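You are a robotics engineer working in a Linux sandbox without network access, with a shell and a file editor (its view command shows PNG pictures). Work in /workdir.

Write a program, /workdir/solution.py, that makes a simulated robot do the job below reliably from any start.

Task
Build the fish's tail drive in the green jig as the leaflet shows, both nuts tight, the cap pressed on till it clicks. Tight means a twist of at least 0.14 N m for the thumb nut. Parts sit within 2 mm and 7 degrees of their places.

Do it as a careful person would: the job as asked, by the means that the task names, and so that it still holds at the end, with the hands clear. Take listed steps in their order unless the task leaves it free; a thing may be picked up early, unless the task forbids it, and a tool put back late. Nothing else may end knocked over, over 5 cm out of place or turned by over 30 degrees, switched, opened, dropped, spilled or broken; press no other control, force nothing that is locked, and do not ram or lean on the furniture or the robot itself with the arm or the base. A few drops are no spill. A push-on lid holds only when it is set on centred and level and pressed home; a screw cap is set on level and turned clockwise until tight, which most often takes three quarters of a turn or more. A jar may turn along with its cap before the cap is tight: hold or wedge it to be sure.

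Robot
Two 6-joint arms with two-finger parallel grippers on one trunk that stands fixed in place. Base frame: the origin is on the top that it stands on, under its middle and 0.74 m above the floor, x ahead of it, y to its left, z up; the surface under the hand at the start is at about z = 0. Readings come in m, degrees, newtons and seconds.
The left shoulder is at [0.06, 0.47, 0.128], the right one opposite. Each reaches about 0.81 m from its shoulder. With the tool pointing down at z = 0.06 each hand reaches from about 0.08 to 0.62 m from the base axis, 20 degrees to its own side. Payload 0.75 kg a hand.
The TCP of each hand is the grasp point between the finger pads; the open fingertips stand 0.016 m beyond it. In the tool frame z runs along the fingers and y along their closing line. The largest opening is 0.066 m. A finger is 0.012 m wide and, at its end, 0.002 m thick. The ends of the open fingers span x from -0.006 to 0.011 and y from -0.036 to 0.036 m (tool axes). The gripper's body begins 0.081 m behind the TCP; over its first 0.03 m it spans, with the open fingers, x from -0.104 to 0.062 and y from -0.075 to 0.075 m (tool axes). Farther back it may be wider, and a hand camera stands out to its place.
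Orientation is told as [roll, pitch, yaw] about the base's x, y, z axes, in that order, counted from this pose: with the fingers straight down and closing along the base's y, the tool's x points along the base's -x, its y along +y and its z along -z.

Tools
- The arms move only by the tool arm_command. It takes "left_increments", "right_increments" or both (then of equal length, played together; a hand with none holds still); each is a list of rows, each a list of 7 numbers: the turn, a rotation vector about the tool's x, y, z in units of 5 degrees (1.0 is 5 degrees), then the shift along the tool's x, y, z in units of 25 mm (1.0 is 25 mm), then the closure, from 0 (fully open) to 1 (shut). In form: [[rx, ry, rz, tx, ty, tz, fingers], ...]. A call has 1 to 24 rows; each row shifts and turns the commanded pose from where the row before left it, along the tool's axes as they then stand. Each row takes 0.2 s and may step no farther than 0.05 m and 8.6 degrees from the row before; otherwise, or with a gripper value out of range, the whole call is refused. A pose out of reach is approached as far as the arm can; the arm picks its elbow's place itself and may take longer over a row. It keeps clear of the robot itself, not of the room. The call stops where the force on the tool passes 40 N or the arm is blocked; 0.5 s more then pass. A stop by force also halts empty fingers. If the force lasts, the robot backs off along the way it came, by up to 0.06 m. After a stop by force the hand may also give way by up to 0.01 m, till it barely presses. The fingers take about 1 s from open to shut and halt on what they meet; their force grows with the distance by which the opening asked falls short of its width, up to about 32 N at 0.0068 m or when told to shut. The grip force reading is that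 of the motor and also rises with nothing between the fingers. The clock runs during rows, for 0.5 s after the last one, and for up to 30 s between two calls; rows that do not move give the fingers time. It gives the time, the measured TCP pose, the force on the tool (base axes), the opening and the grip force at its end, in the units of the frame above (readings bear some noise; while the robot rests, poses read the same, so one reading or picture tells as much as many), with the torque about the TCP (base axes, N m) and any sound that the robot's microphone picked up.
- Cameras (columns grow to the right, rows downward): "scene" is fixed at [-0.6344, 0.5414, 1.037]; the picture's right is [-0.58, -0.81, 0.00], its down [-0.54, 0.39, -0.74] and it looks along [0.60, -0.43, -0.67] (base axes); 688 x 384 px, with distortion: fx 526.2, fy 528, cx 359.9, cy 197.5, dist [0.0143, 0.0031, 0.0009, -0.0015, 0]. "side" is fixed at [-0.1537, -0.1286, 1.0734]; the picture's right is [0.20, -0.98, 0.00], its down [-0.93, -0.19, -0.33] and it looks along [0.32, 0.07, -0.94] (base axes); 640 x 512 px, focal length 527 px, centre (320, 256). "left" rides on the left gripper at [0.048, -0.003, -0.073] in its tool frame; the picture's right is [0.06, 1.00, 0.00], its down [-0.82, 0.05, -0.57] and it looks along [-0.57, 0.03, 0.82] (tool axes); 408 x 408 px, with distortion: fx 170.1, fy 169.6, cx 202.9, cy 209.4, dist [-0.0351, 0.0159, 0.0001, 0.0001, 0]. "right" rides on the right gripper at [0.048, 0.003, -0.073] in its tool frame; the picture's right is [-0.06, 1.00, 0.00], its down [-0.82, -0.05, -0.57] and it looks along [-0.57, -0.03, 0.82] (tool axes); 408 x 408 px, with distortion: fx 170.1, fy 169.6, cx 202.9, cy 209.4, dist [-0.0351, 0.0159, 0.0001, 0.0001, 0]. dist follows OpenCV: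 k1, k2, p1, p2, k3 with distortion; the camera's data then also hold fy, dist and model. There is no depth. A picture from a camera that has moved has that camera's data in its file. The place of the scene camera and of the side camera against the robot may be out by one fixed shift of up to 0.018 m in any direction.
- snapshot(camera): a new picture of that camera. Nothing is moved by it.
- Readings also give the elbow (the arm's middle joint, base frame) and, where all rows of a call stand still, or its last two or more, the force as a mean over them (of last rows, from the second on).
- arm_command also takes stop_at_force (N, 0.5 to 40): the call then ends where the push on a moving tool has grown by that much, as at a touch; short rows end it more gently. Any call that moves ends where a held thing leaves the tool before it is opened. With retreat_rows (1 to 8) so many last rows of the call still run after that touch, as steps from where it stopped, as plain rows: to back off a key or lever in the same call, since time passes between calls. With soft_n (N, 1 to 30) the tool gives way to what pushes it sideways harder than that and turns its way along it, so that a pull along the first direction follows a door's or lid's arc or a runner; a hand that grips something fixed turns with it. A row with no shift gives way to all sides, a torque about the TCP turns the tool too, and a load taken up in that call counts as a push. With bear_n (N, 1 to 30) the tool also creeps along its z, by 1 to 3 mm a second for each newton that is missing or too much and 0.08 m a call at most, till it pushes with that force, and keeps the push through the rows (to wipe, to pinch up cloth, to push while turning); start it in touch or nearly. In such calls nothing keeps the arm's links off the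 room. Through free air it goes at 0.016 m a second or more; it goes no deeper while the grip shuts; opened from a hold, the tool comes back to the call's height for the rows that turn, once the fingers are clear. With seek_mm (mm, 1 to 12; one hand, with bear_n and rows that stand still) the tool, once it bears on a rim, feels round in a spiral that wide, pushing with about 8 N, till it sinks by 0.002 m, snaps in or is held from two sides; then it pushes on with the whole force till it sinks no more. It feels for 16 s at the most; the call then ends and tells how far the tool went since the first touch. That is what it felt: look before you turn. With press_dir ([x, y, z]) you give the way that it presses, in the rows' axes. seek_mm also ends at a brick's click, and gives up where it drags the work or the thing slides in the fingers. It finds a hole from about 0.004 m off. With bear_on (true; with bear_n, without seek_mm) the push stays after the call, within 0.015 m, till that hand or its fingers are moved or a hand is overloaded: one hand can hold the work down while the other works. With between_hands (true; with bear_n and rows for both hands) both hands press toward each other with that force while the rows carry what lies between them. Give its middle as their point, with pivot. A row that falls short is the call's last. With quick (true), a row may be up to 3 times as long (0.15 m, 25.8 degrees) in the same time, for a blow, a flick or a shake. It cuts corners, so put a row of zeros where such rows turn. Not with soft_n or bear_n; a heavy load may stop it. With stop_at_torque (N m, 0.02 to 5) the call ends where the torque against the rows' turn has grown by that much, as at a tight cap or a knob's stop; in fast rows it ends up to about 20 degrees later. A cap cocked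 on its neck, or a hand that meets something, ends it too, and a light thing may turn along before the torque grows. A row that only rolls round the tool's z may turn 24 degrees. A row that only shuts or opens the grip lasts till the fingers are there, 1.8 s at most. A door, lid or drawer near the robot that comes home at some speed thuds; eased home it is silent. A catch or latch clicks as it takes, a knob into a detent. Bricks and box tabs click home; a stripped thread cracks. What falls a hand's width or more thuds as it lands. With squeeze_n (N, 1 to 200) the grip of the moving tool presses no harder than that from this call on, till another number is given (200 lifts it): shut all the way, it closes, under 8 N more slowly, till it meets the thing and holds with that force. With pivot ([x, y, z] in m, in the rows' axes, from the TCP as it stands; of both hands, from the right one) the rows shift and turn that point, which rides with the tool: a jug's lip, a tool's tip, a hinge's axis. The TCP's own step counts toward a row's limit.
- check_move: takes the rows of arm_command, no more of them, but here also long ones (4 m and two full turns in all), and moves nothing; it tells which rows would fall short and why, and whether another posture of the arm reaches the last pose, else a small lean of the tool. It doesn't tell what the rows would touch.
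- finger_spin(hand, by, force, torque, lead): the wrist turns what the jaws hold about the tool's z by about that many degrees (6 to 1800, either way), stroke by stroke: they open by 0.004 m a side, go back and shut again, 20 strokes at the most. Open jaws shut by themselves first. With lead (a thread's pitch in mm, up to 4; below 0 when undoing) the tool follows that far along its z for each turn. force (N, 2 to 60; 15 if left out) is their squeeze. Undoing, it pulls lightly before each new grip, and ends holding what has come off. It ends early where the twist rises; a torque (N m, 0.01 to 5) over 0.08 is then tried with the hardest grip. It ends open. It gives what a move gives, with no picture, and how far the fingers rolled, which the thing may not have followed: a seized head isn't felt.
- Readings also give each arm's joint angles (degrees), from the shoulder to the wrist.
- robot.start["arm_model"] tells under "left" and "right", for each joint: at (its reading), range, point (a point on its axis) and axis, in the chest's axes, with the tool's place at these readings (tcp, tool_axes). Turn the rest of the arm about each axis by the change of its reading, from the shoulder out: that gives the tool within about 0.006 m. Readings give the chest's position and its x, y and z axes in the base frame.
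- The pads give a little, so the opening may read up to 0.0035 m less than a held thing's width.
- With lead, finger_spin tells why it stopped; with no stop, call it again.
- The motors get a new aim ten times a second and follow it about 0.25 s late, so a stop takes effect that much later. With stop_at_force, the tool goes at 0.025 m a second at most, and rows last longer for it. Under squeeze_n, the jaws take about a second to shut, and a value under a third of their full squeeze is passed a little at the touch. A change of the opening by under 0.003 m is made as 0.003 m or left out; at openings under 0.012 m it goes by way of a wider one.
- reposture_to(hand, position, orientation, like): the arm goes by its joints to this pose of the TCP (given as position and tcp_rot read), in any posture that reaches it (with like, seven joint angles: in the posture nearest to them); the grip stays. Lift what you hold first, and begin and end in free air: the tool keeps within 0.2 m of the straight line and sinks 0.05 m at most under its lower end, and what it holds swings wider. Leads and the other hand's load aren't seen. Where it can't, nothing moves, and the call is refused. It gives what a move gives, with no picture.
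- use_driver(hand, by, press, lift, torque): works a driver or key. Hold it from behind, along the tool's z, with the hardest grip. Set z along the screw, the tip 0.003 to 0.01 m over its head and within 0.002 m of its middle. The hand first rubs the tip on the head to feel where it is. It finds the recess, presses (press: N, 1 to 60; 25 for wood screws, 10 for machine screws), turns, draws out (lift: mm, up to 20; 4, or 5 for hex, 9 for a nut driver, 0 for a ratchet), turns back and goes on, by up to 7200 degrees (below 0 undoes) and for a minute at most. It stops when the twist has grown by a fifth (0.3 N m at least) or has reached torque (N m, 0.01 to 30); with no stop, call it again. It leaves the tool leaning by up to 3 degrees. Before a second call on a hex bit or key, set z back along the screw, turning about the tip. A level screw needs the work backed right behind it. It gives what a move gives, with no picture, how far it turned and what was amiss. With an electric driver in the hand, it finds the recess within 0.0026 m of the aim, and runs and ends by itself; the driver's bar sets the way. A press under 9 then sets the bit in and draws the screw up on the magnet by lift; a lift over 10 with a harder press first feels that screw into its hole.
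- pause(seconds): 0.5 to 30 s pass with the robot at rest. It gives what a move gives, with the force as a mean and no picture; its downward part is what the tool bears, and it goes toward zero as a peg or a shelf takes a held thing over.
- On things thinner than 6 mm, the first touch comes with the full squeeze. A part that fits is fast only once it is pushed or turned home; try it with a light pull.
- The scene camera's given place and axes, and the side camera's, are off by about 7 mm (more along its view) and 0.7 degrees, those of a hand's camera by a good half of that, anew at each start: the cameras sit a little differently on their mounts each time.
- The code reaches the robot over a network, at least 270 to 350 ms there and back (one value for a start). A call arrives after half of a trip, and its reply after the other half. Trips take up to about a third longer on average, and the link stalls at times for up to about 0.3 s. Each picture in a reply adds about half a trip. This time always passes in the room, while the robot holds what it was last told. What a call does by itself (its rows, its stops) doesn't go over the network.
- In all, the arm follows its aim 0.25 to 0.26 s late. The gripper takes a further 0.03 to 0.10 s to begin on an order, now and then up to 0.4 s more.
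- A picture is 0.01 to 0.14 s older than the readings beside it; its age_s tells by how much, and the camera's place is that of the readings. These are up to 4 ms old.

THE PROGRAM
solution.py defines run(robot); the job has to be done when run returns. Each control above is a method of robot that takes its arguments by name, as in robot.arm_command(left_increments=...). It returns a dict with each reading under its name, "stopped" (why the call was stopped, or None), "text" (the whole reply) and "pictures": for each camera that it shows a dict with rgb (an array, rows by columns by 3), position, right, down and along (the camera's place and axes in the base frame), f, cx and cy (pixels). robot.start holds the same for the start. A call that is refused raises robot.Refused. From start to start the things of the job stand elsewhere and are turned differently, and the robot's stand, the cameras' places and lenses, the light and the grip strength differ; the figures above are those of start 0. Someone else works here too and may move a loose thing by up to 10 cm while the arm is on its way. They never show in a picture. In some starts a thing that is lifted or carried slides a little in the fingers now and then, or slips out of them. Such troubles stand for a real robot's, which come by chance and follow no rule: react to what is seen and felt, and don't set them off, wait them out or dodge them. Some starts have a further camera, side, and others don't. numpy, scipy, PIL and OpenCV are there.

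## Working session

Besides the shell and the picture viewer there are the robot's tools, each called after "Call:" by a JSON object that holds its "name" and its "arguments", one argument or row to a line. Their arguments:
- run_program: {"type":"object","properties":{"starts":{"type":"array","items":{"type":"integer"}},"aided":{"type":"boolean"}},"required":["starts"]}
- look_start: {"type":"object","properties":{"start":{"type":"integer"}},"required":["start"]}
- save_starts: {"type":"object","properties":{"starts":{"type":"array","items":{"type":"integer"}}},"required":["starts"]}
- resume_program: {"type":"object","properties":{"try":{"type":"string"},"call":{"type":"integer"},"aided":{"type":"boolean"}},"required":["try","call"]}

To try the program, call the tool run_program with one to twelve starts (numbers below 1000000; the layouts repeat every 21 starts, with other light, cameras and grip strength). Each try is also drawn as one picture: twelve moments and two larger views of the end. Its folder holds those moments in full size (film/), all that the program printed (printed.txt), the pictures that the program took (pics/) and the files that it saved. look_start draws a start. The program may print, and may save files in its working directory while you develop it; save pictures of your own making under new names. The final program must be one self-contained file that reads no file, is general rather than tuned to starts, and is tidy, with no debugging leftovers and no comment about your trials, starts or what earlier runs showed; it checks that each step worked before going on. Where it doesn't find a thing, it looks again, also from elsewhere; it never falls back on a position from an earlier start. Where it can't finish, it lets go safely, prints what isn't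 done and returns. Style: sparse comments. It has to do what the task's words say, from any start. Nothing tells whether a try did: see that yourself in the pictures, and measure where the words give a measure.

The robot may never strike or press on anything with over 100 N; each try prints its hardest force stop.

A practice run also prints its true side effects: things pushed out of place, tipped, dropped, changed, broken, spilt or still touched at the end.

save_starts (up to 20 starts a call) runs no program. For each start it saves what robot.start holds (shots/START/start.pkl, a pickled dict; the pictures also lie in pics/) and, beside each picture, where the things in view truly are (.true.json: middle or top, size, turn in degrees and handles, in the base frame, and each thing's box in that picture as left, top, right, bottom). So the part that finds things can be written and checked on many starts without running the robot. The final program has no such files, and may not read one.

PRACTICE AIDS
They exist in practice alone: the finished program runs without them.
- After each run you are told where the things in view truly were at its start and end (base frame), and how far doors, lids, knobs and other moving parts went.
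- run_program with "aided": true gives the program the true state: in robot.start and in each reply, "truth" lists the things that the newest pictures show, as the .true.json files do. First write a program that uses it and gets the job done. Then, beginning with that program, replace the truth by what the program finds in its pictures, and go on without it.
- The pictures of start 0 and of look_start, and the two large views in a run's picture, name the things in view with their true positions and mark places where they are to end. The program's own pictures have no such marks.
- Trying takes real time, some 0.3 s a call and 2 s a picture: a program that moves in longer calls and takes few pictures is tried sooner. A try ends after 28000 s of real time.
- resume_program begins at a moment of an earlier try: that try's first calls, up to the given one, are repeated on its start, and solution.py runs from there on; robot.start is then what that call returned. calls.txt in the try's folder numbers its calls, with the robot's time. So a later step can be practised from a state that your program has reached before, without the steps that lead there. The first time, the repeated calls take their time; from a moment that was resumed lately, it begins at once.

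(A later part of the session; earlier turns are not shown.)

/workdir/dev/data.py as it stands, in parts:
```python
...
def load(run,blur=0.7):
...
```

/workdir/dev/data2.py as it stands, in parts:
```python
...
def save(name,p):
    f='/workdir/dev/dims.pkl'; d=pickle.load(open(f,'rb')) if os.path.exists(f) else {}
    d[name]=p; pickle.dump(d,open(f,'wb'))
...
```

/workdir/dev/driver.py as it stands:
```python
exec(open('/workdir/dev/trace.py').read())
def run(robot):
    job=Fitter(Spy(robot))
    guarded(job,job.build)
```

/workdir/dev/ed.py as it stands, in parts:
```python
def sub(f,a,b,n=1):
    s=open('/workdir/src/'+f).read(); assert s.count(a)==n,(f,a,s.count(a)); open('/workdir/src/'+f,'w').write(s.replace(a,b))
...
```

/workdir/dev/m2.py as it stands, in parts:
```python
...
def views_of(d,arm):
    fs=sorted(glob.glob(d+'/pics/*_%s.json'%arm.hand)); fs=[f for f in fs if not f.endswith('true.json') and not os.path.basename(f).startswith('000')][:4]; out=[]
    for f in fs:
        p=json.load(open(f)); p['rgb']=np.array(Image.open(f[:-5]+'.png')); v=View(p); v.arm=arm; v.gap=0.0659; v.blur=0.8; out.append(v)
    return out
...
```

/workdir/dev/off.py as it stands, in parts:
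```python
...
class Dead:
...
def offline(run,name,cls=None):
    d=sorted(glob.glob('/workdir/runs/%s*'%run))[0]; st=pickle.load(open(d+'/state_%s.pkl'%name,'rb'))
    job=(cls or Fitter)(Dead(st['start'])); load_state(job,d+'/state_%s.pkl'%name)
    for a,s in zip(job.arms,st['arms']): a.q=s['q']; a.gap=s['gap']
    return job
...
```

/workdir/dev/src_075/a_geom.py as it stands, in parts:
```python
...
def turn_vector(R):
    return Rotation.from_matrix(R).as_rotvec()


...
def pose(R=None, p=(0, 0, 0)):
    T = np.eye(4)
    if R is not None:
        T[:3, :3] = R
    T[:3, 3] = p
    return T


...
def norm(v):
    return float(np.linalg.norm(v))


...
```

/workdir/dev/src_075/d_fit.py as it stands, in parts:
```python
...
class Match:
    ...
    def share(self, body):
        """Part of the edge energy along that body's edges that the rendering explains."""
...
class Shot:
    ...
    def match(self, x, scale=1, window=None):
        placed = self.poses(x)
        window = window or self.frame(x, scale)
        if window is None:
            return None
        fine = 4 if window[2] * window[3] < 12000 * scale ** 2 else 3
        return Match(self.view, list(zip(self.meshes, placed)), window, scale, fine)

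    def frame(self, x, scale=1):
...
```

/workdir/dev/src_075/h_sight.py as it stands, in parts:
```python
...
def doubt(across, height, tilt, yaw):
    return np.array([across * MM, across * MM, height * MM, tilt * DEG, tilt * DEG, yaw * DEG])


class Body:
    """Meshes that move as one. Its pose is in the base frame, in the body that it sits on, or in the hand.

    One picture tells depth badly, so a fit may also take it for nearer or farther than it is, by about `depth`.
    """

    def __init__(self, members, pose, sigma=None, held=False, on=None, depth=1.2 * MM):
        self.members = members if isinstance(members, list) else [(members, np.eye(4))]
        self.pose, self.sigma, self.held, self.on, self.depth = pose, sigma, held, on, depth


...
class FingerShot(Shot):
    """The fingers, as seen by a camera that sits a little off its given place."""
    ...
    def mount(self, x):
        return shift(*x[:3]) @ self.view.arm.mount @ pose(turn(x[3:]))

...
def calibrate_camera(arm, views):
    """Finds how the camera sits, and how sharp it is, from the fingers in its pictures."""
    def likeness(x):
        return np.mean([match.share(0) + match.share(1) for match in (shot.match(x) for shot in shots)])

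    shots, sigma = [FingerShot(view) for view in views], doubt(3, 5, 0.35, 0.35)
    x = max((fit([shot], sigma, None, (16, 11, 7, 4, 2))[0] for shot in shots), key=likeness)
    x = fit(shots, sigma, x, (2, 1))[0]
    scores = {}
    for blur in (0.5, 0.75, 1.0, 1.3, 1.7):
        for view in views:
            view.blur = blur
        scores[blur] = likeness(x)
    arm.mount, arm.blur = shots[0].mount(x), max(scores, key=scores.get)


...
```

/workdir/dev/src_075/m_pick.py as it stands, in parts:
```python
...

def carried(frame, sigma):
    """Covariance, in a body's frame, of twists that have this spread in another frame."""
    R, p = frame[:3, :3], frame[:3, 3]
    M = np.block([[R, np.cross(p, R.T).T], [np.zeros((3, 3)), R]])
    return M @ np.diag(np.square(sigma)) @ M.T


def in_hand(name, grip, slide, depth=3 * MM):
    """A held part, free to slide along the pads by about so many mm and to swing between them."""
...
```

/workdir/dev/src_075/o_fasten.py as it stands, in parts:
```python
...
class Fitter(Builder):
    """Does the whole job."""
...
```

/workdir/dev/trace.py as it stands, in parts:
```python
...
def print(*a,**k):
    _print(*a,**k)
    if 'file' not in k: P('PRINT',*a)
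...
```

```bash
cd /workdir; cat src/d_fit.py src/e_search.py
```

```text
# ---------------------------------------------------------------- rendering and model fitting

class View:
    """An undistorted picture."""

    def __init__(self, picture, blur=0.7):
        self.f, self.cx, self.cy = (float(picture[k]) for k in ('f', 'cx', 'cy'))
        rgb = np.asarray(picture['rgb'])[:, :, :3].astype(np.float32)
        self.h, self.w = rgb.shape[:2]
        ideal = np.array([[self.f, 0, self.cx], [0, self.f, self.cy], [0, 0, 1]])
        real = ideal.copy()
        real[1, 1] = picture.get('fy', self.f)
        maps = cv2.initUndistortRectifyMap(real, np.asarray(picture.get('dist', np.zeros(5)), float), None,
                                           ideal, (self.w, self.h), cv2.CV_32FC1)
        self.rgb = self.photo = cv2.remap(rgb, *maps, cv2.INTER_CUBIC, borderMode=cv2.BORDER_REPLICATE)
        axes = np.array([picture['right'], picture['down'], picture['along']], float).T
        u, _, vt = np.linalg.svd(axes)
        self.given = pose(u @ vt, picture['position'])
        self.blur, self.maps = blur, {}

    def project(self, points):
        points = np.asarray(points, float)
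        return points[..., :2] / np.maximum(points[..., 2:], 1e-3) * self.f + [self.cx, self.cy]

    def rays(self, u, v):
        """Directions through pixels, in the base frame."""
        return np.c_[(u - self.cx) / self.f, (v - self.cy) / self.f, np.ones(len(u))] @ self.pose[:3, :3].T

    def window(self, points, margin):
        points = points[points[:, 2] > 0.01]
        if not len(points):
            return None
        uv = self.project(points)
        x0, y0 = np.maximum(np.floor(uv.min(0) - margin), 0).astype(int)
        x1, y1 = np.minimum(np.ceil(uv.max(0) + margin), [self.w, self.h]).astype(int)
        return (x0, y0, x1 - x0, y1 - y0) if min(x1 - x0, y1 - y0) > 4 else None


def spread(counts):
    owner = np.repeat(np.arange(len(counts)), counts)
    return owner, np.arange(len(owner)) - np.repeat(np.cumsum(counts) - counts, counts)


def raster(view, quads, window, fine):
    """Index of the nearest quad (0 for none, else index + 1) and inverse depth, at `fine` samples a pixel."""
    w, h = int(window[2] * fine), int(window[3] * fine)
    step = 1 / (fine * view.f)
    x0 = (window[0] - 0.5 - view.cx) / view.f + step / 2
    y0 = (window[1] - 0.5 - view.cy) / view.f + step / 2
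    normal = np.cross(quads[:, 2] - quads[:, 0], quads[:, 3] - quads[:, 1])
    offset = (normal * quads[:, 0]).sum(1)
    shown = np.flatnonzero((offset < -1e-13) & (quads[:, :, 2].max(1) > 0.005))
    q, plane = quads[shown], normal[shown] / offset[shown, None]
    rows = (q[:, :, 1] / np.maximum(q[:, :, 2], 1e-6) - y0) / step
    behind = q[:, :, 2].min(1) < 0.001
    top = np.where(behind, 0, np.ceil(rows.min(1)).clip(0, h)).astype(int)
    end = np.where(behind, h, (np.floor(rows.max(1)) + 1).clip(0, h)).astype(int)
    face, row = spread(np.maximum(end - top, 0))
    row += top[face]
    y = y0 + row * step
    edges = np.cross(np.roll(q, -1, 1), q)[face]
    a, rest = edges[:, :, 0], edges[:, :, 1] * y[:, None] + edges[:, :, 2]
    a = np.where(np.abs(a) < 1e-20, 1e-20, a)
    bound = np.where(np.abs(edges).sum(2) > 0, (-rest / a - x0) / step, -1.0)
    left = np.ceil(np.where(a > 0, bound, -1).max(1)).clip(0, w).astype(int)
    right = (np.floor(np.where(a < 0, bound, w).min(1)) + 1).clip(0, w).astype(int)
    counts = np.maximum(right - left, 0)
    near = plane[face, 0] * (x0 + left * step) + plane[face, 1] * y + plane[face, 2]
    start = (np.clip(near * 2 ** 24, 0, 2 ** 40).astype(np.int64) << 14) + shown[face] + 1
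    slope = np.clip(plane[face, 0] * step * 2 ** 24, -2 ** 30, 2 ** 30).astype(np.int64) << 14
    buffer = np.zeros(w * h, np.int64)
    for some in np.array_split(np.arange(len(counts)), counts.sum() // 100000 + 1):
        span, run = spread(counts[some])
        np.maximum.at(buffer, (row[some] * w + left[some])[span] + run, start[some][span] + slope[some][span] * run)
    buffer = buffer.reshape(h, w)
    return (buffer & 0x3FFF).astype(np.int32), (buffer >> 14).astype(np.float32) / 2 ** 24


def smooth(image, sigma):
    if sigma < 0.2:
        return image
    return cv2.GaussianBlur(image, (0, 0), sigma, borderType=cv2.BORDER_REPLICATE).reshape(image.shape)


class Match:
    """Compares the edges of rendered bodies, each a (mesh, pose in the camera), with a picture."""

    def __init__(self, view, bodies, window, scale=1, fine=3):
        self.view, self.bodies, self.scale, self.fine = view, bodies, scale, fine
        x0, y0 = window[:2]
        self.w, self.h = w, h = max(window[2] // scale, 1), max(window[3] // scale, 1)
        self.window = (x0, y0, w * scale, h * scale)
        quads = np.concatenate([apply(T, mesh.faces) for mesh, T in bodies])
        index, self.nearness = raster(view, quads, self.window, fine / scale + 1e-9)
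        starts = np.cumsum([1] + [len(mesh.faces) for mesh, _ in bodies])
        self.alike = np.concatenate([[0]] + [mesh.alike + k for (mesh, _), k in zip(bodies, starts)]).astype(np.int32)
        self.index = self.alike[index]
        self.owner = np.r_[-1, np.repeat(np.arange(len(bodies)), [len(mesh.faces) for mesh, _ in bodies])]
        self.shading = sparse.block_diag([np.zeros((1, 1))] + [m.shading for m, _ in bodies], 'csr', np.float32)
        self.picture = cv2.resize(view.rgb[y0:y0 + h * scale, x0:x0 + w * scale], (w, h),
                                  interpolation=cv2.INTER_AREA)
        self.sigma = np.hypot(view.blur / scale, 0.5)
        self.edges = self.find_edges()
        marks = np.zeros(h * w, np.uint8)
        for edge in self.edges:
            marks[edge[0]] = 1
        self.used = np.flatnonzero(cv2.dilate(marks.reshape(h, w), np.ones((5, 5), np.uint8)))
        self.solve_colours()

    def find_edges(self):
        found = []
        for axis, (dy, dx) in enumerate(((0, 1), (1, 0))):
            rows, cols = self.index.shape
            y, x = np.nonzero(self.index[:rows - dy, :cols - dx] != self.index[dy:, dx:])
            a, b = self.index[y, x], self.index[y + dy, x + dx]
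            na, nb = self.nearness[y, x], self.nearness[y + dy, x + dx]
            owner = self.owner[np.where(na > nb, a, b)]
            u = (x + 0.5 + dx / 2) * self.scale / self.fine + self.window[0] - 0.5
            v = (y + 0.5 + dy / 2) * self.scale / self.fine + self.window[1] - 0.5
            cell = y // self.fine * self.w + x // self.fine
            across = (x + dx) // self.fine + (y + dy) // self.fine * self.w
            found.append((cell, across, a, b, owner, (u - self.view.cx) / self.view.f,
                          (v - self.view.cy) / self.view.f, np.maximum(na, nb), axis))
        return found

    def band_pass(self, image, sigma):
        low = smooth(image, sigma)
        return (low - smooth(low, 1.6)).reshape(self.w * self.h, -1)[self.used]

    def coverage(self):
        n = self.fine
        by_pixel = self.index.reshape(self.h, n, self.w, n).transpose(0, 2, 1, 3).ravel()
        return sparse.csr_matrix((np.full(len(by_pixel), 1 / n ** 2, np.float32), by_pixel,
                                  np.arange(0, len(by_pixel) + 1, n * n)), (self.w * self.h, len(self.owner)))

    def solve_colours(self):
        self.seen = self.band_pass(self.picture, 0.5)
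        self.colours = np.zeros((len(self.owner), 3), np.float32)
        self.error, self.weight, self.noise = self.seen, np.ones(len(self.used), np.float32), 1.0
        terms = (self.coverage() @ self.shading).tocsc()
        present = np.flatnonzero(np.diff(terms.indptr))
        if not len(present) or len(self.used) < 20:
            return
        basis = np.hstack([self.band_pass(terms[:, some].toarray(order='C').reshape(self.h, self.w, -1), self.sigma)
                           for some in np.array_split(present, len(present) // 16 + 1)])
        for _ in range(3):
            weighted = basis.T * self.weight
            solution = np.linalg.solve(weighted @ basis + 0.01 * np.eye(len(present)), weighted @ self.seen)
            self.error = self.seen - basis @ solution.astype(np.float32)
            power = (self.error ** 2).mean(1)
            self.noise = max(float(np.sqrt(np.median(power))) * 1.3, 0.15)
            local = np.zeros(self.h * self.w, np.float32)
            local[self.used] = power
            local = smooth(local.reshape(self.h, self.w), 1.2).ravel()[self.used]
            self.weight = 1 / (1 + local / (2 * self.noise) ** 2)
        self.colours = (self.shading[:, present] @ solution).astype(np.float32)

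    def slopes(self, body):
        """Change of the band-passed rendering with a twist of that body in the camera frame."""
        total = np.zeros((self.h * self.w, 18), np.float32)
        for cell, across, a, b, owner, x, y, near, axis in self.edges:
            k = np.flatnonzero(owner == body)
            x, y, near, zero = x[k], y[k], near[k], np.zeros(len(k))
            flow = ([near, zero, -x * near, -x * y, 1 + x * x, -y] if axis == 0 else
                    [zero, near, -y * near, -1 - y * y, x * y, x])
            jump = (self.colours[a[k]] - self.colours[b[k]]) * (self.view.f / self.scale / self.fine / 2)
            change = (jump[:, :, None] * np.stack(flow, 1)[:, None, :]).reshape(-1, 18).astype(np.float32)
            both = sparse.csc_matrix((np.ones(2 * len(k), np.float32), np.c_[cell[k], across[k]].ravel(),
                                      np.arange(0, 2 * len(k) + 1, 2)), (self.h * self.w, len(k)))
            total += both @ change
        return self.band_pass(total.reshape(self.h, self.w, 18), self.sigma).reshape(-1, 6)

    def gain(self):
        """Edge energy that the rendering explains."""
        return float((self.seen ** 2).sum() - (self.error ** 2).sum())

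    def lead(self, other):
        """From 1, if the picture sides with this rendering wherever the two differ, down to -1."""
        difference = np.zeros((self.h * self.w, 3), np.float32)
        difference[self.used] += self.seen - self.error
        difference[other.used] -= other.seen - other.error
        return (self.gain() - other.gain()) / float((difference ** 2).sum() + 1)

    def share(self, body):
        """Part of the edge energy along that body's edges that the rendering explains."""
        near = np.zeros(self.h * self.w, np.float32)
        for edge in self.edges:
            near[edge[0][edge[4] == body]] = 1
        near = cv2.dilate(near.reshape(self.h, self.w), np.ones((3, 3), np.uint8)).ravel()[self.used]
        return float(1 - (near @ (self.error ** 2).sum(1) + 1) / (near @ (self.seen ** 2).sum(1) + 1))


class Shot:
    """A view and the meshes in it, of which the first few set the window."""

    def __init__(self, view, meshes, framed, limit=None):
        self.view, self.meshes, self.framed, self.limit, self.last = view, meshes, framed, limit, None

    def poses(self, x):
        """The meshes' poses in the camera for these values of the unknowns."""
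        raise NotImplementedError

    def match(self, x, scale=1, window=None):
        placed = self.poses(x)
        window = window or self.frame(x, scale)
        if window is None:
            return None
        fine = 4 if window[2] * window[3] < 12000 * scale ** 2 else 3
        return Match(self.view, list(zip(self.meshes, placed)), window, scale, fine)

    def frame(self, x, scale=1):
        placed = self.poses(x)
        points = np.concatenate([apply(placed[i], self.meshes[i].points) for i in range(self.framed)])
        window = self.view.window(points, 5 * scale + 2)
        if window and self.limit:
            x0, y0 = np.maximum(window[:2], self.limit[:2])
            x1, y1 = np.minimum(np.add(window[:2], window[2:]), np.add(self.limit[:2], self.limit[2:]))
            window = (x0, y0, x1 - x0, y1 - y0) if min(x1 - x0, y1 - y0) > 4 else None
        return window

    def equations(self, x, scale):
        self.last = match = self.match(x, scale)
        if match is None or len(match.used) < 20:
            return 0.0, 0.0
        placed = self.poses(x)
        moved = [self.poses(x + 1e-6 * e) for e in np.eye(len(x))]
        J = np.zeros((3 * len(match.used), len(x)), np.float32)
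        for body, T in enumerate(placed):
            D = np.array([m[body] @ inv(T) - np.eye(4) for m in moved]) / 1e-6
            chain = np.stack([D[:, 0, 3], D[:, 1, 3], D[:, 2, 3], D[:, 2, 1], D[:, 0, 2], D[:, 1, 0]])
            if np.abs(chain).max() > 1e-4:
                J += match.slopes(body) @ chain.astype(np.float32)
        # Neighbouring pixels and the three colours are far from independent.
        weighted = J.T * (np.repeat(match.weight, 3) / (match.noise ** 2 * 40))
        return (weighted @ J).astype(float), (weighted @ match.error.ravel()).astype(float)


def fit(shots, sigma, start=None, scales=(2, 1), rounds=8):
    """Gauss-Newton for unknowns with a prior of zero and the given spread; gives them and their information."""
    sigma = np.asarray(sigma, float)
    prior = np.diag(sigma ** -2.0) if sigma.ndim == 1 else np.linalg.inv(sigma)
    x = np.zeros(len(sigma)) if start is None else np.array(start, float)
    H = np.zeros_like(prior)
    for scale in scales:
        for _ in range(rounds):
            parts = [shot.equations(x, scale) for shot in shots]
            H = sum(p[0] for p in parts) + np.zeros_like(prior)
            step = np.linalg.solve(H + prior, sum(p[1] for p in parts) - prior @ x)
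            x = x + 1.2 * step
            if step @ (H + prior) @ step < (0.5 if scale == scales[-1] else 3.0):
                break
    return x, H


# ---------------------------------------------------------------- search by colour

# Limits of warmth, greenness and lightness against the table; each rises over its first and falls over its last pair.
PAINTS = {
    'green': ((-0.3, -0.2, 0.25, 0.4), (0.08, 0.2, 8, 9), (-9, -8, 8, 9)),
    'grey': ((0.04, 0.1, 0.26, 0.36), (-0.14, -0.1, 0.02, 0.05), (-2.4, -2.0, -0.15, 0.0)),
    'white': ((0.1, 0.2, 0.4, 0.5), (-0.08, -0.05, 0.06, 0.09), (-0.9, -0.45, 8, 9)),
    'steel': ((0.02, 0.08, 0.35, 0.5), (-0.14, -0.1, 0.04, 0.08), (-1.6, -1.2, 8, 9)),
    'red': ((0.2, 0.45, 8, 9), (-9, -8, -0.22, -0.1), (-9, -8, 8, 9)),
    'blue': ((-9, -8, -0.35, -0.12), (-9, -8, 0.03, 0.08), (-9, -8, 8, 9)),
    'brass': ((0.25, 0.55, 8, 9), (0.06, 0.14, 8, 9), (-9, -8, 8, 9)),
    'wood': ((0.3, 0.5, 1.0, 1.25), (-0.07, -0.02, 0.09, 0.14), (-9, -8, 8, 9)),
    'table': ((-0.16, -0.08, 0.07, 0.12), (-0.08, -0.04, 0.04, 0.08), (-1.1, -0.7, 8, 9)),
    'orange': ((0.65, 0.95, 8, 9), (-0.3, -0.22, 8, 9), (-9, -8, 8, 9)),
}
GLOSSY = ('steel', 'brass', 'orange')


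def tones(rgb):
    r, g, b = np.moveaxis(np.log(np.maximum(rgb, 0) + 8), -1, 0)
    return np.stack([r - b, g - (r + b) / 2, g], -1)


def table_tone(views):
    """The commonest pale tone on the working area."""
    samples = []
    for view in views:
        v, u = np.mgrid[4:view.h:4, 4:view.w:4].reshape(2, -1)
        rays = view.rays(u, v)
        spot = view.pose[:3, 3] - rays * view.pose[2, 3] / np.minimum(rays[:, 2:], -1e-3)
        tone = tones(smooth(view.rgb, 1.5)[v, u])
        samples.append(tone[(np.abs(spot[:, 0] - 0.18) < 0.18) & (np.abs(spot[:, 1]) < 0.42)
                            & (tone[:, 2] > 4.1) & (tone[:, 0] < 0.12) & (np.abs(tone[:, 1] - 0.03) < 0.08)])
    samples = np.concatenate(samples)
    middle = np.median(samples, 0)
    for _ in range(3):
        middle = np.median(samples[np.abs(samples[:, 0] - middle[0]) < 0.04], 0)
    return middle


def paint_map(view, paint):
    if paint not in view.maps:
        tone = tones(smooth(view.photo, 0.6)) - view.table
        found = np.prod([np.interp(tone[..., i], limits, (0, 1, 1, 0)) for i, limits in enumerate(PAINTS[paint])], 0)
        if paint in GLOSSY:
            found = np.maximum(found, (view.photo[..., 0] > 238) & (tone[..., 2] > 0.2))
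        view.maps[paint] = found.astype(np.float32)
    return view.maps[paint]


class Plan:
    """A view turned to look straight down, so that a level at the given height is true to scale."""

    def __init__(self, view, centre, height, reach, step):
        self.step, self.height, self.size = step, height, int(2 * reach / step) + 1
        self.corner = np.array([centre[0] - reach, centre[1] + reach])
        eye = view.pose[:3, 3]
        self.camera = inv(pose(np.diag([1.0, -1.0, -1.0]), eye))
        self.f = (eye[2] - height) / step
        self.cx, self.cy = (eye[0] - self.corner[0]) / step, (self.corner[1] - eye[1]) / step
        v, u = np.mgrid[:self.size, :self.size]
        local = apply(inv(view.pose), self.place(u, v))
        self.lookup = np.where(local[..., 2:] > 0.01, view.project(local), -9).clip(-9, 9999).astype(np.float32)
        self.view, self.maps = view, {}
        self.valid = self.warp(view.free)

    def place(self, u, v):
        return np.stack([self.corner[0] + u * self.step, self.corner[1] - v * self.step, 0 * u + self.height], -1)

    def warp(self, image):
        return cv2.remap(image, self.lookup, None, cv2.INTER_LINEAR)

    def paint(self, paint):
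        if paint not in self.maps:
            self.maps[paint] = self.warp(paint_map(self.view, paint) * self.view.free)
        return self.maps[paint]

    def score(self, mesh, T, reach):
        """Best likeness of the mesh's coloured outline when slid by up to reach, and the pose there."""
        local = apply(self.camera @ T, mesh.points)
        uv = local[:, :2] / np.maximum(local[:, 2:], 0.02) * self.f + [self.cx, self.cy]
        n = int(reach / self.step) + 1
        (x0, y0), (x1, y1) = np.maximum(uv.min(0) - 4, n).astype(int), np.minimum(uv.max(0) + 5, self.size - n).astype(int)
        if min(x1 - x0, y1 - y0) < 4:
            return -1.0, T
        index, _ = raster(self, apply(self.camera @ T, mesh.faces), (x0, y0, x1 - x0, y1 - y0), 1)
        cut = np.s_[y0 - n:y1 + n, x0 - n:x1 + n]
        total = weights = 0
        for paint in np.unique(mesh.paints):
            inside = np.r_[False, mesh.paints == paint][index].astype(np.float32)
            if paint not in PAINTS or inside.sum() < 3:
                continue
            around = cv2.dilate(inside, np.ones((7, 7), np.uint8)) - inside
            (a, seen_a), (b, seen_b) = ([cv2.matchTemplate(image[cut], mask, cv2.TM_CCORR) / (mask.sum() + 1e-3)
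                                         for image in (self.paint(paint), self.valid)] for mask in (inside, around))
            weight = inside.sum() ** 0.25
            total = total + weight * (a / np.maximum(seen_a, 0.7) - b / np.maximum(seen_b, 0.3))
            weights += weight
        if not weights:
            return -1.0, T
        _, best, _, (u, v) = cv2.minMaxLoc(total / weights)
        return best, shift((u - n) * self.step, (n - v) * self.step) @ T


def search(view, mesh, guess, reach, sweep):
    """Slides the mesh within reach and turns it within the sweep; gives (score, pose) of its best few places."""
    points, middle, eye = apply(guess, mesh.points), apply(guess, mesh.middle), view.pose[:3, 3]
    size = 2 * np.linalg.norm(points[:, :2] - middle[:2], axis=1).max()
    step = max(size / 65, 0.6 * norm(eye - middle) / view.f)
    height = np.median(points[:, 2]) if size < 0.06 else points[:, 2].min() + 0.005
    shadow = eye + (points - eye) * (eye[2] - height) / np.maximum(eye[2] - points[:, 2:], 0.03)
    span = min(np.linalg.norm(shadow[:, :2] - middle[:2], axis=1).max() * 1.3, 0.35)
    plan = Plan(view, middle[:2], height, span + 2 * reach + 8 * step, step)
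    count = int(np.ceil(sweep / (12 * DEG)))
    turns = (np.arange(count) - (count - 1) / 2) * sweep / count if count else [0.0]
    found = []
    for score, T in best_first(plan.score(mesh, mesh.turned(guess, a), reach) for a in turns):
        if len(found) < 2 and all(abs(yaw_of(T @ inv(other))) > 40 * DEG for _, other in found):
            for angle in (6 * DEG, 3 * DEG, 1.5 * DEG) if count else (0.0,):
                score, T = best_first(plan.score(mesh, mesh.turned(T, a), 4 * step) for a in {0.0, angle, -angle})[0]
            found.append((score, T))
    return best_first(found)


def painted(view, meshes):
    """The view reduced to the meshes' paints; fits to it converge from far off."""
    plain = copy.copy(view)
    plain.rgb = np.zeros_like(view.rgb)
    for i, paint in enumerate(sorted({p for mesh in meshes for p in mesh.paints.tolist()} & set(PAINTS))):
        plain.rgb[..., i % 3] += 100 * paint_map(view, paint) * view.free
    return plain


def dulled(view):
    """The view reduced to the warmth of its colours, in which the side of a nut does not glitter."""
    plain = copy.copy(view)
    plain.rgb = np.zeros_like(view.rgb)
    plain.rgb[..., 0] = 100 * (tones(view.photo) - view.table)[..., 0].clip(0, 0.9)
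    return plain
```

```bash
cd /workdir; cat src/b_mesh.py; cat dev/m2.py dev/m3.py dev/m1.py; cat dev/n7.py; cat dev/off.py
```

```text
# ---------------------------------------------------------------- meshes (sizes in mm)

class Mesh:
    """Quads, each with shading terms whose colours are fitted to the picture."""

    def __init__(self, paint):
        self.paint = paint
        self.faces, self.terms, self.paints = [], [], []

    def quad(self, group, corners, smooth=False):
        v = np.array(corners, float)
        n = np.cross(v[2] - v[0], v[3] - v[1])
        if norm(n) < 1e-9:
            return
        n /= norm(n)
        if smooth and abs(n[2]) < 0.95:
            terms = {(group, 'side'): 1.0, (group, 'x'): n[0], (group, 'y'): n[1]}
        else:
            terms = {(group, *np.round(n * 1.4).astype(int).tolist()): 1.0}
        self.faces.append(v * MM)
        self.terms.append(terms)
        self.paints.append(self.paint)

    def band(self, group, lower, upper, smooth=False):
        for i in range(len(lower)):
            j = (i + 1) % len(lower)
            self.quad(group, [lower[i], lower[j], upper[j], upper[i]], smooth)

    def lid(self, group, loop):
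        for i in range(1, len(loop) - 1, 2):
            self.quad(group, [loop[0], loop[i], loop[i + 1], loop[min(i + 2, len(loop) - 1)]])

    def loft(self, group, loops, smooth=False):
        for lower, upper in zip(loops, loops[1:]):
            self.band(group, lower, upper, smooth)
        self.lid(group, loops[-1])
        self.lid(group, loops[0][::-1])

    def box(self, group, x0, x1, y0, y1, z0, z1):
        (x0, x1), (y0, y1) = sorted((x0, x1)), sorted((y0, y1))
        outline = [(x0, y0), (x1, y0), (x1, y1), (x0, y1)]
        self.loft(group, [lift(outline, z0), lift(outline, z1)])

    def lathe(self, group, x, y, profile, n=16):
        self.loft(group, [lift(circle(r, n, x, y), z) for r, z in profile], True)

    def ring(self, group, outer, inner, z0, z1, smooth=True, walls=True):
        if walls:
            self.band(group, lift(outer, z0), lift(outer, z1), smooth)
        self.band(group, lift(outer, z1), lift(inner, z1))
        self.band(group + ' bore', lift(inner, z1), lift(inner, z0), smooth)
        self.band(group, lift(inner, z0), lift(outer, z0))

    def pierced(self, group, length, width, height, holes):
        """A bar along x; each hole is (x, outline about that x)."""
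        rim = [(-length / 2, -width / 2), (length / 2, -width / 2), (length / 2, width / 2), (-length / 2, width / 2)]
        self.band(group, lift(rim, 0), lift(rim, height))
        cuts = [-length / 2]
        for x, outline in holes:
            half = np.abs(outline).max() + 0.5
            cell = outline / np.abs(outline).max(1)[:, None] * [half, width / 2]
            self.ring(group, cell + [x, 0], outline + [x, 0], 0, height, len(outline) > 4, False)
            cuts += [x - half, x + half]
        cuts.append(length / 2)
        for x0, x1 in zip(cuts[::2], cuts[1::2]):
            self.quad(group, lift([(x0, -width / 2), (x1, -width / 2), (x1, width / 2), (x0, width / 2)], height))

    def finish(self):
        self.faces, self.paints = np.array(self.faces), np.array(self.paints)
        self.keys = list(dict.fromkeys(k for terms in self.terms for k in terms))
        self.shading = np.array([[terms.get(k, 0.0) for k in self.keys] for terms in self.terms], np.float32)
        _, first, group = np.unique(self.shading, axis=0, return_index=True, return_inverse=True)
        self.alike = first[group.ravel()]
        corners = self.faces.reshape(-1, 3)
        self.low, self.high = corners.min(0), corners.max(0)
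        self.middle = (self.low + self.high) / 2
        self.points = np.unique(corners.round(4), axis=0)
        pitch = np.clip(norm(self.high - self.low) / 25, 3 * MM, 15 * MM)
        cloud = [self.points]
        for a, b, c, d in self.faces:
            u, v = (np.linspace(0, 1, int(max(norm(p - q), norm(r - s)) / pitch) + 2)[:, None]
                    for p, q, r, s in ((a, b, d, c), (a, d, b, c)))
            cloud.append(((a + u * (b - a)) * (1 - v[:, None]) + (d + u * (c - d)) * v[:, None]).reshape(-1, 3))
        cloud = np.concatenate(cloud)
        self.cloud = cloud[np.unique(np.round(cloud / pitch), axis=0, return_index=True)[1]]
        return self

    def resting(self, R, spot):
        """The pose with that orientation in which it lies on the table with its middle over a spot."""
        return pose(R, (*(spot - (R @ self.middle)[:2]), -(self.points @ R[2]).min()))

    def turned(self, T, angle):
        """That pose, turned about the upright through its middle."""
        middle = apply(T, self.middle)
        return pose(spin(angle), middle) @ shift(*-middle) @ T


def lift(outline, z):
    return np.c_[np.asarray(outline, float), np.full(len(outline), float(z))]


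def circle(r, n, x=0.0, y=0.0):
    a = np.arange(n) * 2 * np.pi / n
    r = r / np.cos(np.pi / n) ** (2 / 3)
    return np.c_[x + r * np.cos(a), y + r * np.sin(a)]


def toothed(root, tip, teeth, first=0, count=None):
    steps = np.arange(first, first + (count or teeth))[:, None] + [-0.32, -0.15, 0.15, 0.32]
    a = steps.ravel() * 2 * np.pi / teeth
    return np.tile([root, tip, tip, root], len(steps))[:, None] * np.c_[np.cos(a), np.sin(a)]


def shrunk(outline, r):
    return r * outline / np.linalg.norm(outline, axis=1)[:, None]
exec(open('/workdir/dev/off.py').read())
import sys,os,json,time
from PIL import Image
np.set_printoptions(linewidth=200,precision=1,suppress=True)
def views_of(d,arm):
    fs=sorted(glob.glob(d+'/pics/*_%s.json'%arm.hand)); fs=[f for f in fs if not f.endswith('true.json') and not os.path.basename(f).startswith('000')][:4]; out=[]
    for f in fs:
        p=json.load(open(f)); p['rgb']=np.array(Image.open(f[:-5]+'.png')); v=View(p); v.arm=arm; v.gap=0.0659; v.blur=0.8; out.append(v)
    return out
if __name__=='__main__':
  for RUN in sys.argv[1:]:
    d=glob.glob('/workdir/runs/%s*'%RUN)[0]
    st=pickle.load(open(d+'/state_stock.pkl','rb')); job=Fitter(Dead(st['start']))
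    arm=job.arms[0]; views=views_of(d,arm); shots=[FingerShot(v) for v in views]; sigma=doubt(3,5,.35,.35)
    def sh(x): return np.mean([[m.share(0),m.share(1)] for m in (s.match(x) for s in shots)],0)
    for k,s in enumerate(shots):
        t=time.time(); x=fit([s],sigma,None,(16,11,7,4,2))[0]; print(RUN,'view',k,x*U,sh(x)*100,'%.1fs'%(time.time()-t))
    for a,b in itertools.product((-5,0,5),(-7,0,7)):
        x0=np.r_[-0.57*b,a,0.82*b,0,0,0]*MM; t=time.time()
        x=fit(shots[:2],sigma,x0,(11,7,4,2))[0]; print('   ',a,b,x*U,sh(x)*100,'%.1fs'%(time.time()-t))
__name__='x'
exec(open('/workdir/dev/m2.py').read())
for RUN,h in (('075_start324',0),('064_start256',1),('075_start322',1)):
    d=glob.glob('/workdir/runs/%s*'%RUN)[0]
    st=pickle.load(open(d+'/state_stock.pkl','rb')); job=Fitter(Dead(st['start']))
    arm=job.arms[h]; views=views_of(d,arm); shots=[FingerShot(v) for v in views]
    R=arm.mount[:3,:3]; sigma=block_diag(R@np.diag((np.array([3,3,8])*MM)**2)@R.T,np.eye(3)*(.35*DEG)**2)
    def sh(x): return np.mean([[m.share(0),m.share(1)] for m in (s.match(x) for s in shots)],0)
    res=[]
    for a,b,c in itertools.product((-5,0,5),(-5,0,5),(-20,-10,0,10,20)):
        x0=np.r_[R@[a,b,c],0,0,0]*MM
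        x=fit(shots[:2],sigma,x0,(11,7,4,2))[0]; res.append((sh(x).sum(),a,b,c,np.r_[R.T@x[:3],x[3:]]*U,sh(x)*100))
    res.sort(key=lambda r:-r[0]); print(RUN,'good',sum(r[0]>res[0][0]-.1 for r in res))
    for r in res[:12]: print('  ',*r[1:])
exec(open('/workdir/dev/off.py').read())
import sys,os
np.set_printoptions(linewidth=200,precision=1,suppress=True)
for d in sorted(sum([glob.glob('/workdir/runs/%s*'%p) for p in sys.argv[1:]],[])):
    RUN=d.split('/')[-1]
    if not os.path.exists(d+'/log.pkl') or not os.path.exists(d+'/state_stock.pkl'): continue
    job=offline(RUN,'stock'); fresh=Fitter(Dead(job.rig.robot.start))
    logged_view(job,RUN,0); L=_logs[d]; out=RUN
    for arm,f in zip(job.arms,fresh.arms):
        ns=[n for n,l in enumerate(L) if l['hand']==arm.hand]
        sh=[]
        for n in ns[:4]+ns[-12::4]:
            m=FingerShot(logged_view(job,RUN,n)).match(np.zeros(6)); sh.append((m.share(0),m.share(1)))
        sh=np.array(sh); x=np.r_[(arm.mount-f.mount)[:3,3]*1e3,turn_vector(f.mount[:3,:3].T@arm.mount[:3,:3])/DEG]
        out+=' | %s %s blur %.1f sh %.2f %.2f later %.2f'%(arm.hand[0],x,arm.blur,*sh[:4].mean(0),sh[4:].mean())
    print(out,flush=True); _logs.clear()
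exec(open('/workdir/dev/off.py').read())
import time
sets=[('074_start304',(79,80,81),(67,219),'ly -71'),('074_start308',(71,72,73),(211,306),'ly -134'),('074_start304',(88,89,90),(73,171),'dn'),('074_start304',(94,95,96),(65,171),'ly -126'),('074_start304',(115,116,117),(358,31),'up'),('074_start308',(92,93,94),(309,231),'up'),('074_start308',(76,77,78),(311,230),'dn'),('074_start308',(107,108,109),(36,-117),'ly -28'),
('072_start283',(105,106),(342,-206),'ly 96'),('072_start283',(123,),(258,-90),'dn'),('072_start283',(100,),(36,-341),'up'),('072_start287',(87,),(60,135),'ly -36'),('072_start287',(115,119),(66,221),'ly -77'),('072_start287',(132,135),(243,321),'ly -155'),('072_start287',(139,),(312,230),'up')]
for RUN,ns,spot,what in sets:
    job=offline(RUN,'bridge'); name='nut 1'; job.things[name]=shift(*np.array(spot)*MM); job.upset.add(name); job.things.pop('nut 2')
    job.glimpses=lambda *a:[logged_view(job,RUN,n) for n in ns]; t=time.time()
    job.examine(name); T=job.things[name]
    print(RUN,what,'->',round(tilt_of(T)/DEG),round(np.arctan2(T[1,2],T[0,2])/DEG),np.round(T[:3,3]*1e3,1),'%.0fs'%(time.time()-t))
# offline job from a saved state
exec(open('/workdir/dev/harness.py').read())
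class Dead:
    Refused=KeyError
    def __init__(s,start): s.start=start
    def check_move(s,**k): return {'text':''}
def offline(run,name,cls=None):
    d=sorted(glob.glob('/workdir/runs/%s*'%run))[0]; st=pickle.load(open(d+'/state_%s.pkl'%name,'rb'))
    job=(cls or Fitter)(Dead(st['start'])); load_state(job,d+'/state_%s.pkl'%name)
    for a,s in zip(job.arms,st['arms']): a.q=s['q']; a.gap=s['gap']
    return job
def logged_view(job,run,n):
    d=sorted(glob.glob('/workdir/runs/%s*'%run))[0]
    if d not in _logs: _logs[d]=pickle.load(open(d+'/log.pkl','rb'))['log']
    l=_logs[d][n]; v=View(l['pic']); v.arm=job.arms[l['hand']=='right']; v.q=l['q']; v.gap=l['gap']; v.n=n; v.log=l
    return register(v)
_logs={}
```

```bash
cd /workdir; export OMP_NUM_THREADS=1 OPENBLAS_NUM_THREADS=1; cat > dev/m4.py <<'E'
__name__='x'
exec(open('/workdir/dev/m2.py').read())
ims=[]
for RUN,h in (('075_start324',0),('075_start319',0),('064_start256',1),('075_start322',1)):
    d=glob.glob('/workdir/runs/%s*'%RUN)[0]
    st=pickle.load(open(d+'/state_stock.pkl','rb')); job=Fitter(Dead(st['start']))
    arm=job.arms[h]; views=views_of(d,arm); shots=[FingerShot(v) for v in views]
    R=arm.mount[:3,:3]; sigma=block_diag(R@np.diag((np.array([3,3,8])*MM)**2)@R.T,np.eye(3)*(.35*DEG)**2)
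    def sh(x): return np.mean([[m.share(0),m.share(1)] for m in (s.match(x) for s in shots)],0)
    v=copy.copy(views[0]); v.rgb=np.minimum(np.max([w.rgb for w in views],0),110); ims.append(v.rgb*2)
    res=[]; t=time.time()
    for a,b,c in itertools.product((-5,0,5),(-5,0,5),(-12,0,12)):
        x0=np.r_[R@[a,b,c],0,0,0]*MM
        x=fit([FingerShot(v)],sigma,x0,(16,11,7,4,2))[0]; res.append((sh(x).sum(),a,b,c,np.r_[R.T@x[:3],x[3:]]*U,sh(x)*100))
    res.sort(key=lambda r:-r[0]); print(RUN,'good',sum(r[0]>res[0][0]-.15 for r in res),'%.1fs'%(time.time()-t))
    for r in res[:3]: print('  ',*r[1:])
Image.fromarray(np.hstack(ims).astype(np.uint8)).resize((1224,306)).save('/workdir/v/a.jpg')
E
python dev/m4.py
```

```text
075_start324 good 9 12.5s
   5 0 0 [-4.1 -7.2 -2.   0.3  0.3  0. ] [71.1 64.9]
   0 5 0 [-4.1 -7.2 -2.   0.3  0.3  0. ] [71.  64.7]
   5 -5 -12 [-4.1 -7.3 -1.9  0.2  0.3  0.1] [70.5 64.2]
075_start319 good 16 11.9s
   -5 -5 12 [-0.1 -0.4 15.   0.6  0.1  0.2] [70.9 69. ]
   5 -5 0 [-0.1 -0.4 15.   0.6  0.1  0.2] [70.9 69.1]
   5 0 0 [-0.2 -0.4 15.   0.6  0.1  0.2] [70.8 69.1]
064_start256 good 13 12.5s
   0 -5 -12 [ -7.8   0.3 -10.6   0.1   0.3  -0.2] [52.9 51.9]
   -5 0 0 [ -7.8   0.3 -10.6   0.1   0.3  -0.2] [52.8 51.7]
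   5 -5 12 [ -7.8   0.3 -10.5   0.1   0.3  -0.2] [52.8 51.7]
075_start322 good 25 13.7s
   5 5 0 [-0.5  1.2 -7.   0.6 -0.2 -0.2] [49.5 49.5]
   -5 5 0 [-0.5  1.2 -7.   0.6 -0.2 -0.2] [49.4 48.8]
   0 0 12 [-0.5  1.2 -6.9  0.6 -0.2 -0.2] [49.3 48.8]
```

View /workdir/v/a.jpg

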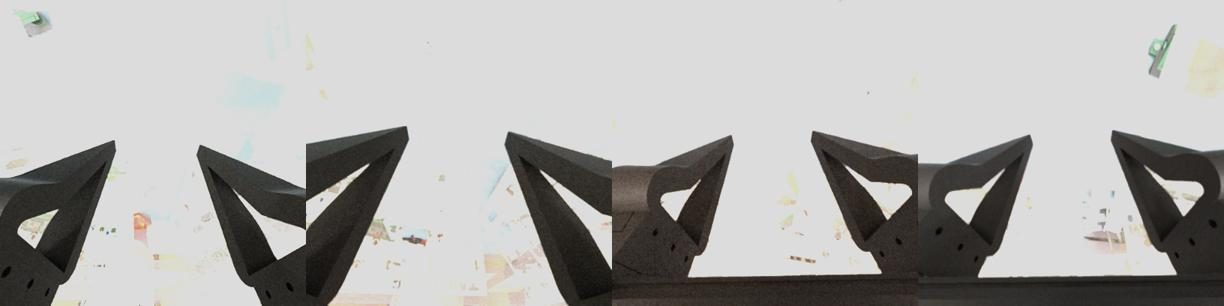

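```bash
cd /workdir; export OMP_NUM_THREADS=1 OPENBLAS_NUM_THREADS=1; cat > /tmp/e.py <<'E'
exec(open('/workdir/dev/ed.py').read())
sub('h_sight',"""    shots, sigma = [FingerShot(view) for view in views], doubt(3, 5, 0.35, 0.35)
    x = max((fit([shot], sigma, None, (16, 11, 7, 4, 2))[0] for shot in shots), key=likeness)
    x = fit(shots, sigma, x, (2, 1))[0]
""","""    shots, axes = [FingerShot(view) for view in views], arm.mount[:3, :3]
    sigma = carried(pose(axes), doubt(3, 8, 0.35, 0.35))
    # The brightest of several pictures leaves only the fingers dark.
    outline = FingerShot(copy.copy(views[0]))
    outline.view.rgb = np.max([view.rgb for view in views], 0).clip(0, 110)
    starts = (np.r_[axes @ step * MM, 0, 0, 0] for step in itertools.product((-5, 0, 5), (-5, 0, 5), (-12, 0, 12)))
    x = max((fit([outline], sigma, start, (16, 11, 7, 4, 2))[0] for start in starts), key=likeness)
    x = fit(shots, sigma, x, (2, 1))[0]
""")
c='''def carried(frame, sigma):
    """Covariance, in a body's frame, of twists that have this spread in another frame."""
    R, p = frame[:3, :3], frame[:3, 3]
    M = np.block([[R, np.cross(p, R.T).T], [np.zeros((3, 3)), R]])
    return M @ np.diag(np.square(sigma)) @ M.T


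'''
sub('m_pick',c,'')
sub('h_sight','class Body:',c+'class Body:')
E
cat dev/ed.py; python /tmp/e.py; grep -n "self.views\|\.views" src/*.py dev/trace.py dev/harness.py dev/driver.py dev/topple.py
cat > dev/m5.py <<'E'
__name__='x'
exec(open('/workdir/dev/m2.py').read())
for d in sorted(sum([glob.glob('/workdir/runs/%s*'%p) for p in sys.argv[1:]],[])):
    if not os.path.exists(d+'/state_stock.pkl'): continue
    RUN=d.split('/')[-1]
    old=offline(RUN,'stock'); job=Fitter(Dead(old.rig.robot.start)); out=RUN
    for arm,o in zip(job.arms,old.arms):
        views=views_of(d,arm); m0=arm.mount.copy(); R=m0[:3,:3]
        calibrate_camera(arm,views)
        for v in views: v.blur=arm.blur
        sh=np.mean([[m.share(0),m.share(1)] for m in (FingerShot(v).match(np.zeros(6)) for v in views)],0)
        out+=' | %s d=%s ang %.2f sh %.2f %.2f'%(R.T@(arm.mount-m0)[:3,3]*1e3,R.T@(arm.mount-o.mount)[:3,3]*1e3,norm(turn_vector(arm.mount[:3,:3].T@o.mount[:3,:3]))/DEG,*sh)
    print(out,flush=True)
E
(python dev/m5.py 075 > /tmp/m5a.txt &) ; python dev/m5.py 064 072 > /tmp/m5b.txt; sleep 20; cat /tmp/m5a.txt /tmp/m5b.txt
```

```text
def sub(f,a,b,n=1):
    s=open('/workdir/src/'+f).read(); assert s.count(a)==n,(f,a,s.count(a)); open('/workdir/src/'+f,'w').write(s.replace(a,b))
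def between(f,a,b,new):
    s=open('/workdir/src/'+f).read(); i=s.index(a); j=s.index(b,i) if b else len(s); open('/workdir/src/'+f,'w').write(s[:i]+new+s[j:])
src/j_survey.py:27:        self.views, self.calibration, self.area, self.upset = [], None, None, set()
src/j_survey.py:58:        self.views += views
src/j_survey.py:120:                self.views.append(look(arm))
src/j_survey.py:121:                self.calibrate_by(self.views[-1])
src/k_find.py:166:            self.find(name, self.views)
src/k_find.py:173:            self.find(name, self.views)
src/k_find.py:175:            self.find('stand', self.views)
075_start315 | [ 3.  -2.7 -3.7] d=[0. 0. 0.] ang 0.00 sh 0.68 0.67 | [-1.2 -0.4  5.4] d=[0. 0. 0.] ang 0.00 sh 0.71 0.75
075_start316 | [ 1.2  0.2 -0.4] d=[0. 0. 0.] ang 0.00 sh 0.68 0.72 | [ 2.3 -0.4  4.9] d=[0. 0. 0.] ang 0.00 sh 0.71 0.73
075_start317 | [ 3.3 -2.1  2.5] d=[0.  0.  0.1] ang 0.03 sh 0.72 0.73 | [ 2.1  1.3 -2.3] d=[-0.   0.   0.1] ang 0.02 sh 0.76 0.74
075_start318 | [3.3 1.7 4.3] d=[-0.   0.   0.1] ang 0.03 sh 0.69 0.71 | [ 1.3  2.7 -0.2] d=[-0.  -0.   0.2] ang 0.01 sh 0.64 0.65
075_start319 | [-4.5  2.9  5. ] d=[-7.   0.5 -2.7] ang 1.68 sh 0.54 0.24 | [-2.5 -0.4 -4.6] d=[-0.   0.   0.2] ang 0.05 sh 0.70 0.72
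075_start320 | [ 0.2 -1.7 -5.5] d=[-0.   0.   0.2] ang 0.04 sh 0.73 0.74 | [ 2.  -1.9 -4.8] d=[-0.   0.1  0.2] ang 0.06 sh 0.70 0.72
075_start321 | [ 0.2  0.5 -1.2] d=[0.  0.  0.1] ang 0.02 sh 0.74 0.73 | [3.7 4.3 1. ] d=[0.  0.  0.1] ang 0.03 sh 0.62 0.77
075_start322 | [-0.8 -0.7  1.3] d=[-0.  -0.   0.1] ang 0.03 sh 0.69 0.69 | [-0.6  1.1 -7.8] d=[-0.   0.   0.2] ang 0.03 sh 0.57 0.61
075_start323 | [-2.6 -1.1  9.6] d=[0.1 0.  0.1] ang 0.04 sh 0.77 0.74 | [-0.3  1.6 -4.4] d=[0.  0.  0.1] ang 0.03 sh 0.63 0.73
075_start324 | [-0.2 -4.2  1.1] d=[0. 0. 0.] ang 0.00 sh 0.39 0.03 | [ 0.8  2.4 -1.2] d=[0. 0. 0.] ang 0.00 sh 0.70 0.73
064_start252 | [-3.3  2.   5.8] d=[0. 0. 0.] ang 0.00 sh 0.73 0.72 | [ 0.5  2.5 -5.9] d=[0. 0. 0.] ang 0.00 sh 0.61 0.66
064_start253 | [-3.8  0.8  1.3] d=[0.  0.  0.1] ang 0.02 sh 0.70 0.74 | [-3.  -2.7  8.7] d=[-0.  -0.   0.1] ang 0.02 sh 0.76 0.80
064_start254 | [-3.5 -0.1 -5.5] d=[0. 0. 0.] ang 0.00 sh 0.71 0.66 | [ 1.1 -1.9 -0.4] d=[0. 0. 0.] ang 0.00 sh 0.74 0.73
064_start255 | [ 1.2 -4.7  6.2] d=[0.  0.  0.1] ang 0.03 sh 0.73 0.80 | [ 2.2 -1.1  9.3] d=[-0.   0.   0.1] ang 0.04 sh 0.76 0.81
064_start256 | [3.5 1.7 7.3] d=[-0.   0.   0.1] ang 0.03 sh 0.69 0.70 | [ -7.9   0.4 -11.4] d=[-0.   0.   0.1] ang 0.02 sh 0.60 0.61
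064_start257 | [-1.2 -2.6  1.6] d=[0.  0.  0.1] ang 0.03 sh 0.71 0.72 | [-0.6 -0.4  6.5] d=[0.  0.  0.1] ang 0.04 sh 0.64 0.72
064_start259 | [0.3 1.3 0.1] d=[0.  0.  0.1] ang 0.03 sh 0.68 0.73 | [-2.5 -0.1  2.3] d=[0.  0.  0.1] ang 0.02 sh 0.70 0.76
064_start261 | [3.1 2.8 4.4] d=[0.  0.1 0.1] ang 0.04 sh 0.69 0.72 | [ 3.1 -0.7 -4. ] d=[-0.1  0.1  0.1] ang 0.05 sh 0.75 0.76
064_start262 | [-2.9 -1.6 -2.6] d=[-0.   0.   0.2] ang 0.03 sh 0.69 0.72 | [ 2.5 -1.8 -1.6] d=[-0.   0.   0.1] ang 0.02 sh 0.75 0.78
064_start264 | [-0.   0.1  6.4] d=[0.  0.  0.1] ang 0.03 sh 0.74 0.74 | [ 4.2  1.5 -9.6] d=[-0.   0.   0.1] ang 0.02 sh 0.59 0.63
072_start283 | [0.4 0.5 3.1] d=[0.  0.  0.2] ang 0.05 sh 0.75 0.71 | [-2.9 -2.2 -0.4] d=[-0.   0.   0.3] ang 0.07 sh 0.68 0.70
072_start287 | [0.8 0.1 0.3] d=[-0.   0.   0.2] ang 0.04 sh 0.76 0.70 | [-1.9  0.6 11.3] d=[-0.  -0.   0.3] ang 0.04 sh 0.73 0.77Traceback (most recent call last):
  File "/tmp/e.py", line 2, in <module>
    sub('h_sight',"""    shots, sigma = [FingerShot(view) for view in views], doubt(3, 5, 0.35, 0.35)
    ~~~^^^^^^^^^^^^^^^^^^^^^^^^^^^^^^^^^^^^^^^^^^^^^^^^^^^^^^^^^^^^^^^^^^^^^^^^^^^^^^^^^^^^^^^^^^^^^^
        x = max((fit([shot], sigma, None, (16, 11, 7, 4, 2))[0] for shot in shots), key=likeness)
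        ^^^^^^^^^^^^^^^^^^^^^^^^^^^^^^^^^^^^^^^^^^^^^^^^^^^^^^^^^^^^^^^^^^^^^^^^^^^^^^^^^^^^^^^^^
    ...<8 lines>...
        x = fit(shots, sigma, x, (2, 1))[0]
        ^^^^^^^^^^^^^^^^^^^^^^^^^^^^^^^^^^^
    """)
    ^^^^
  File "<string>", line 2, in sub
FileNotFoundError: [Errno 2] No such file or directory: '/workdir/src/h_sight'
```

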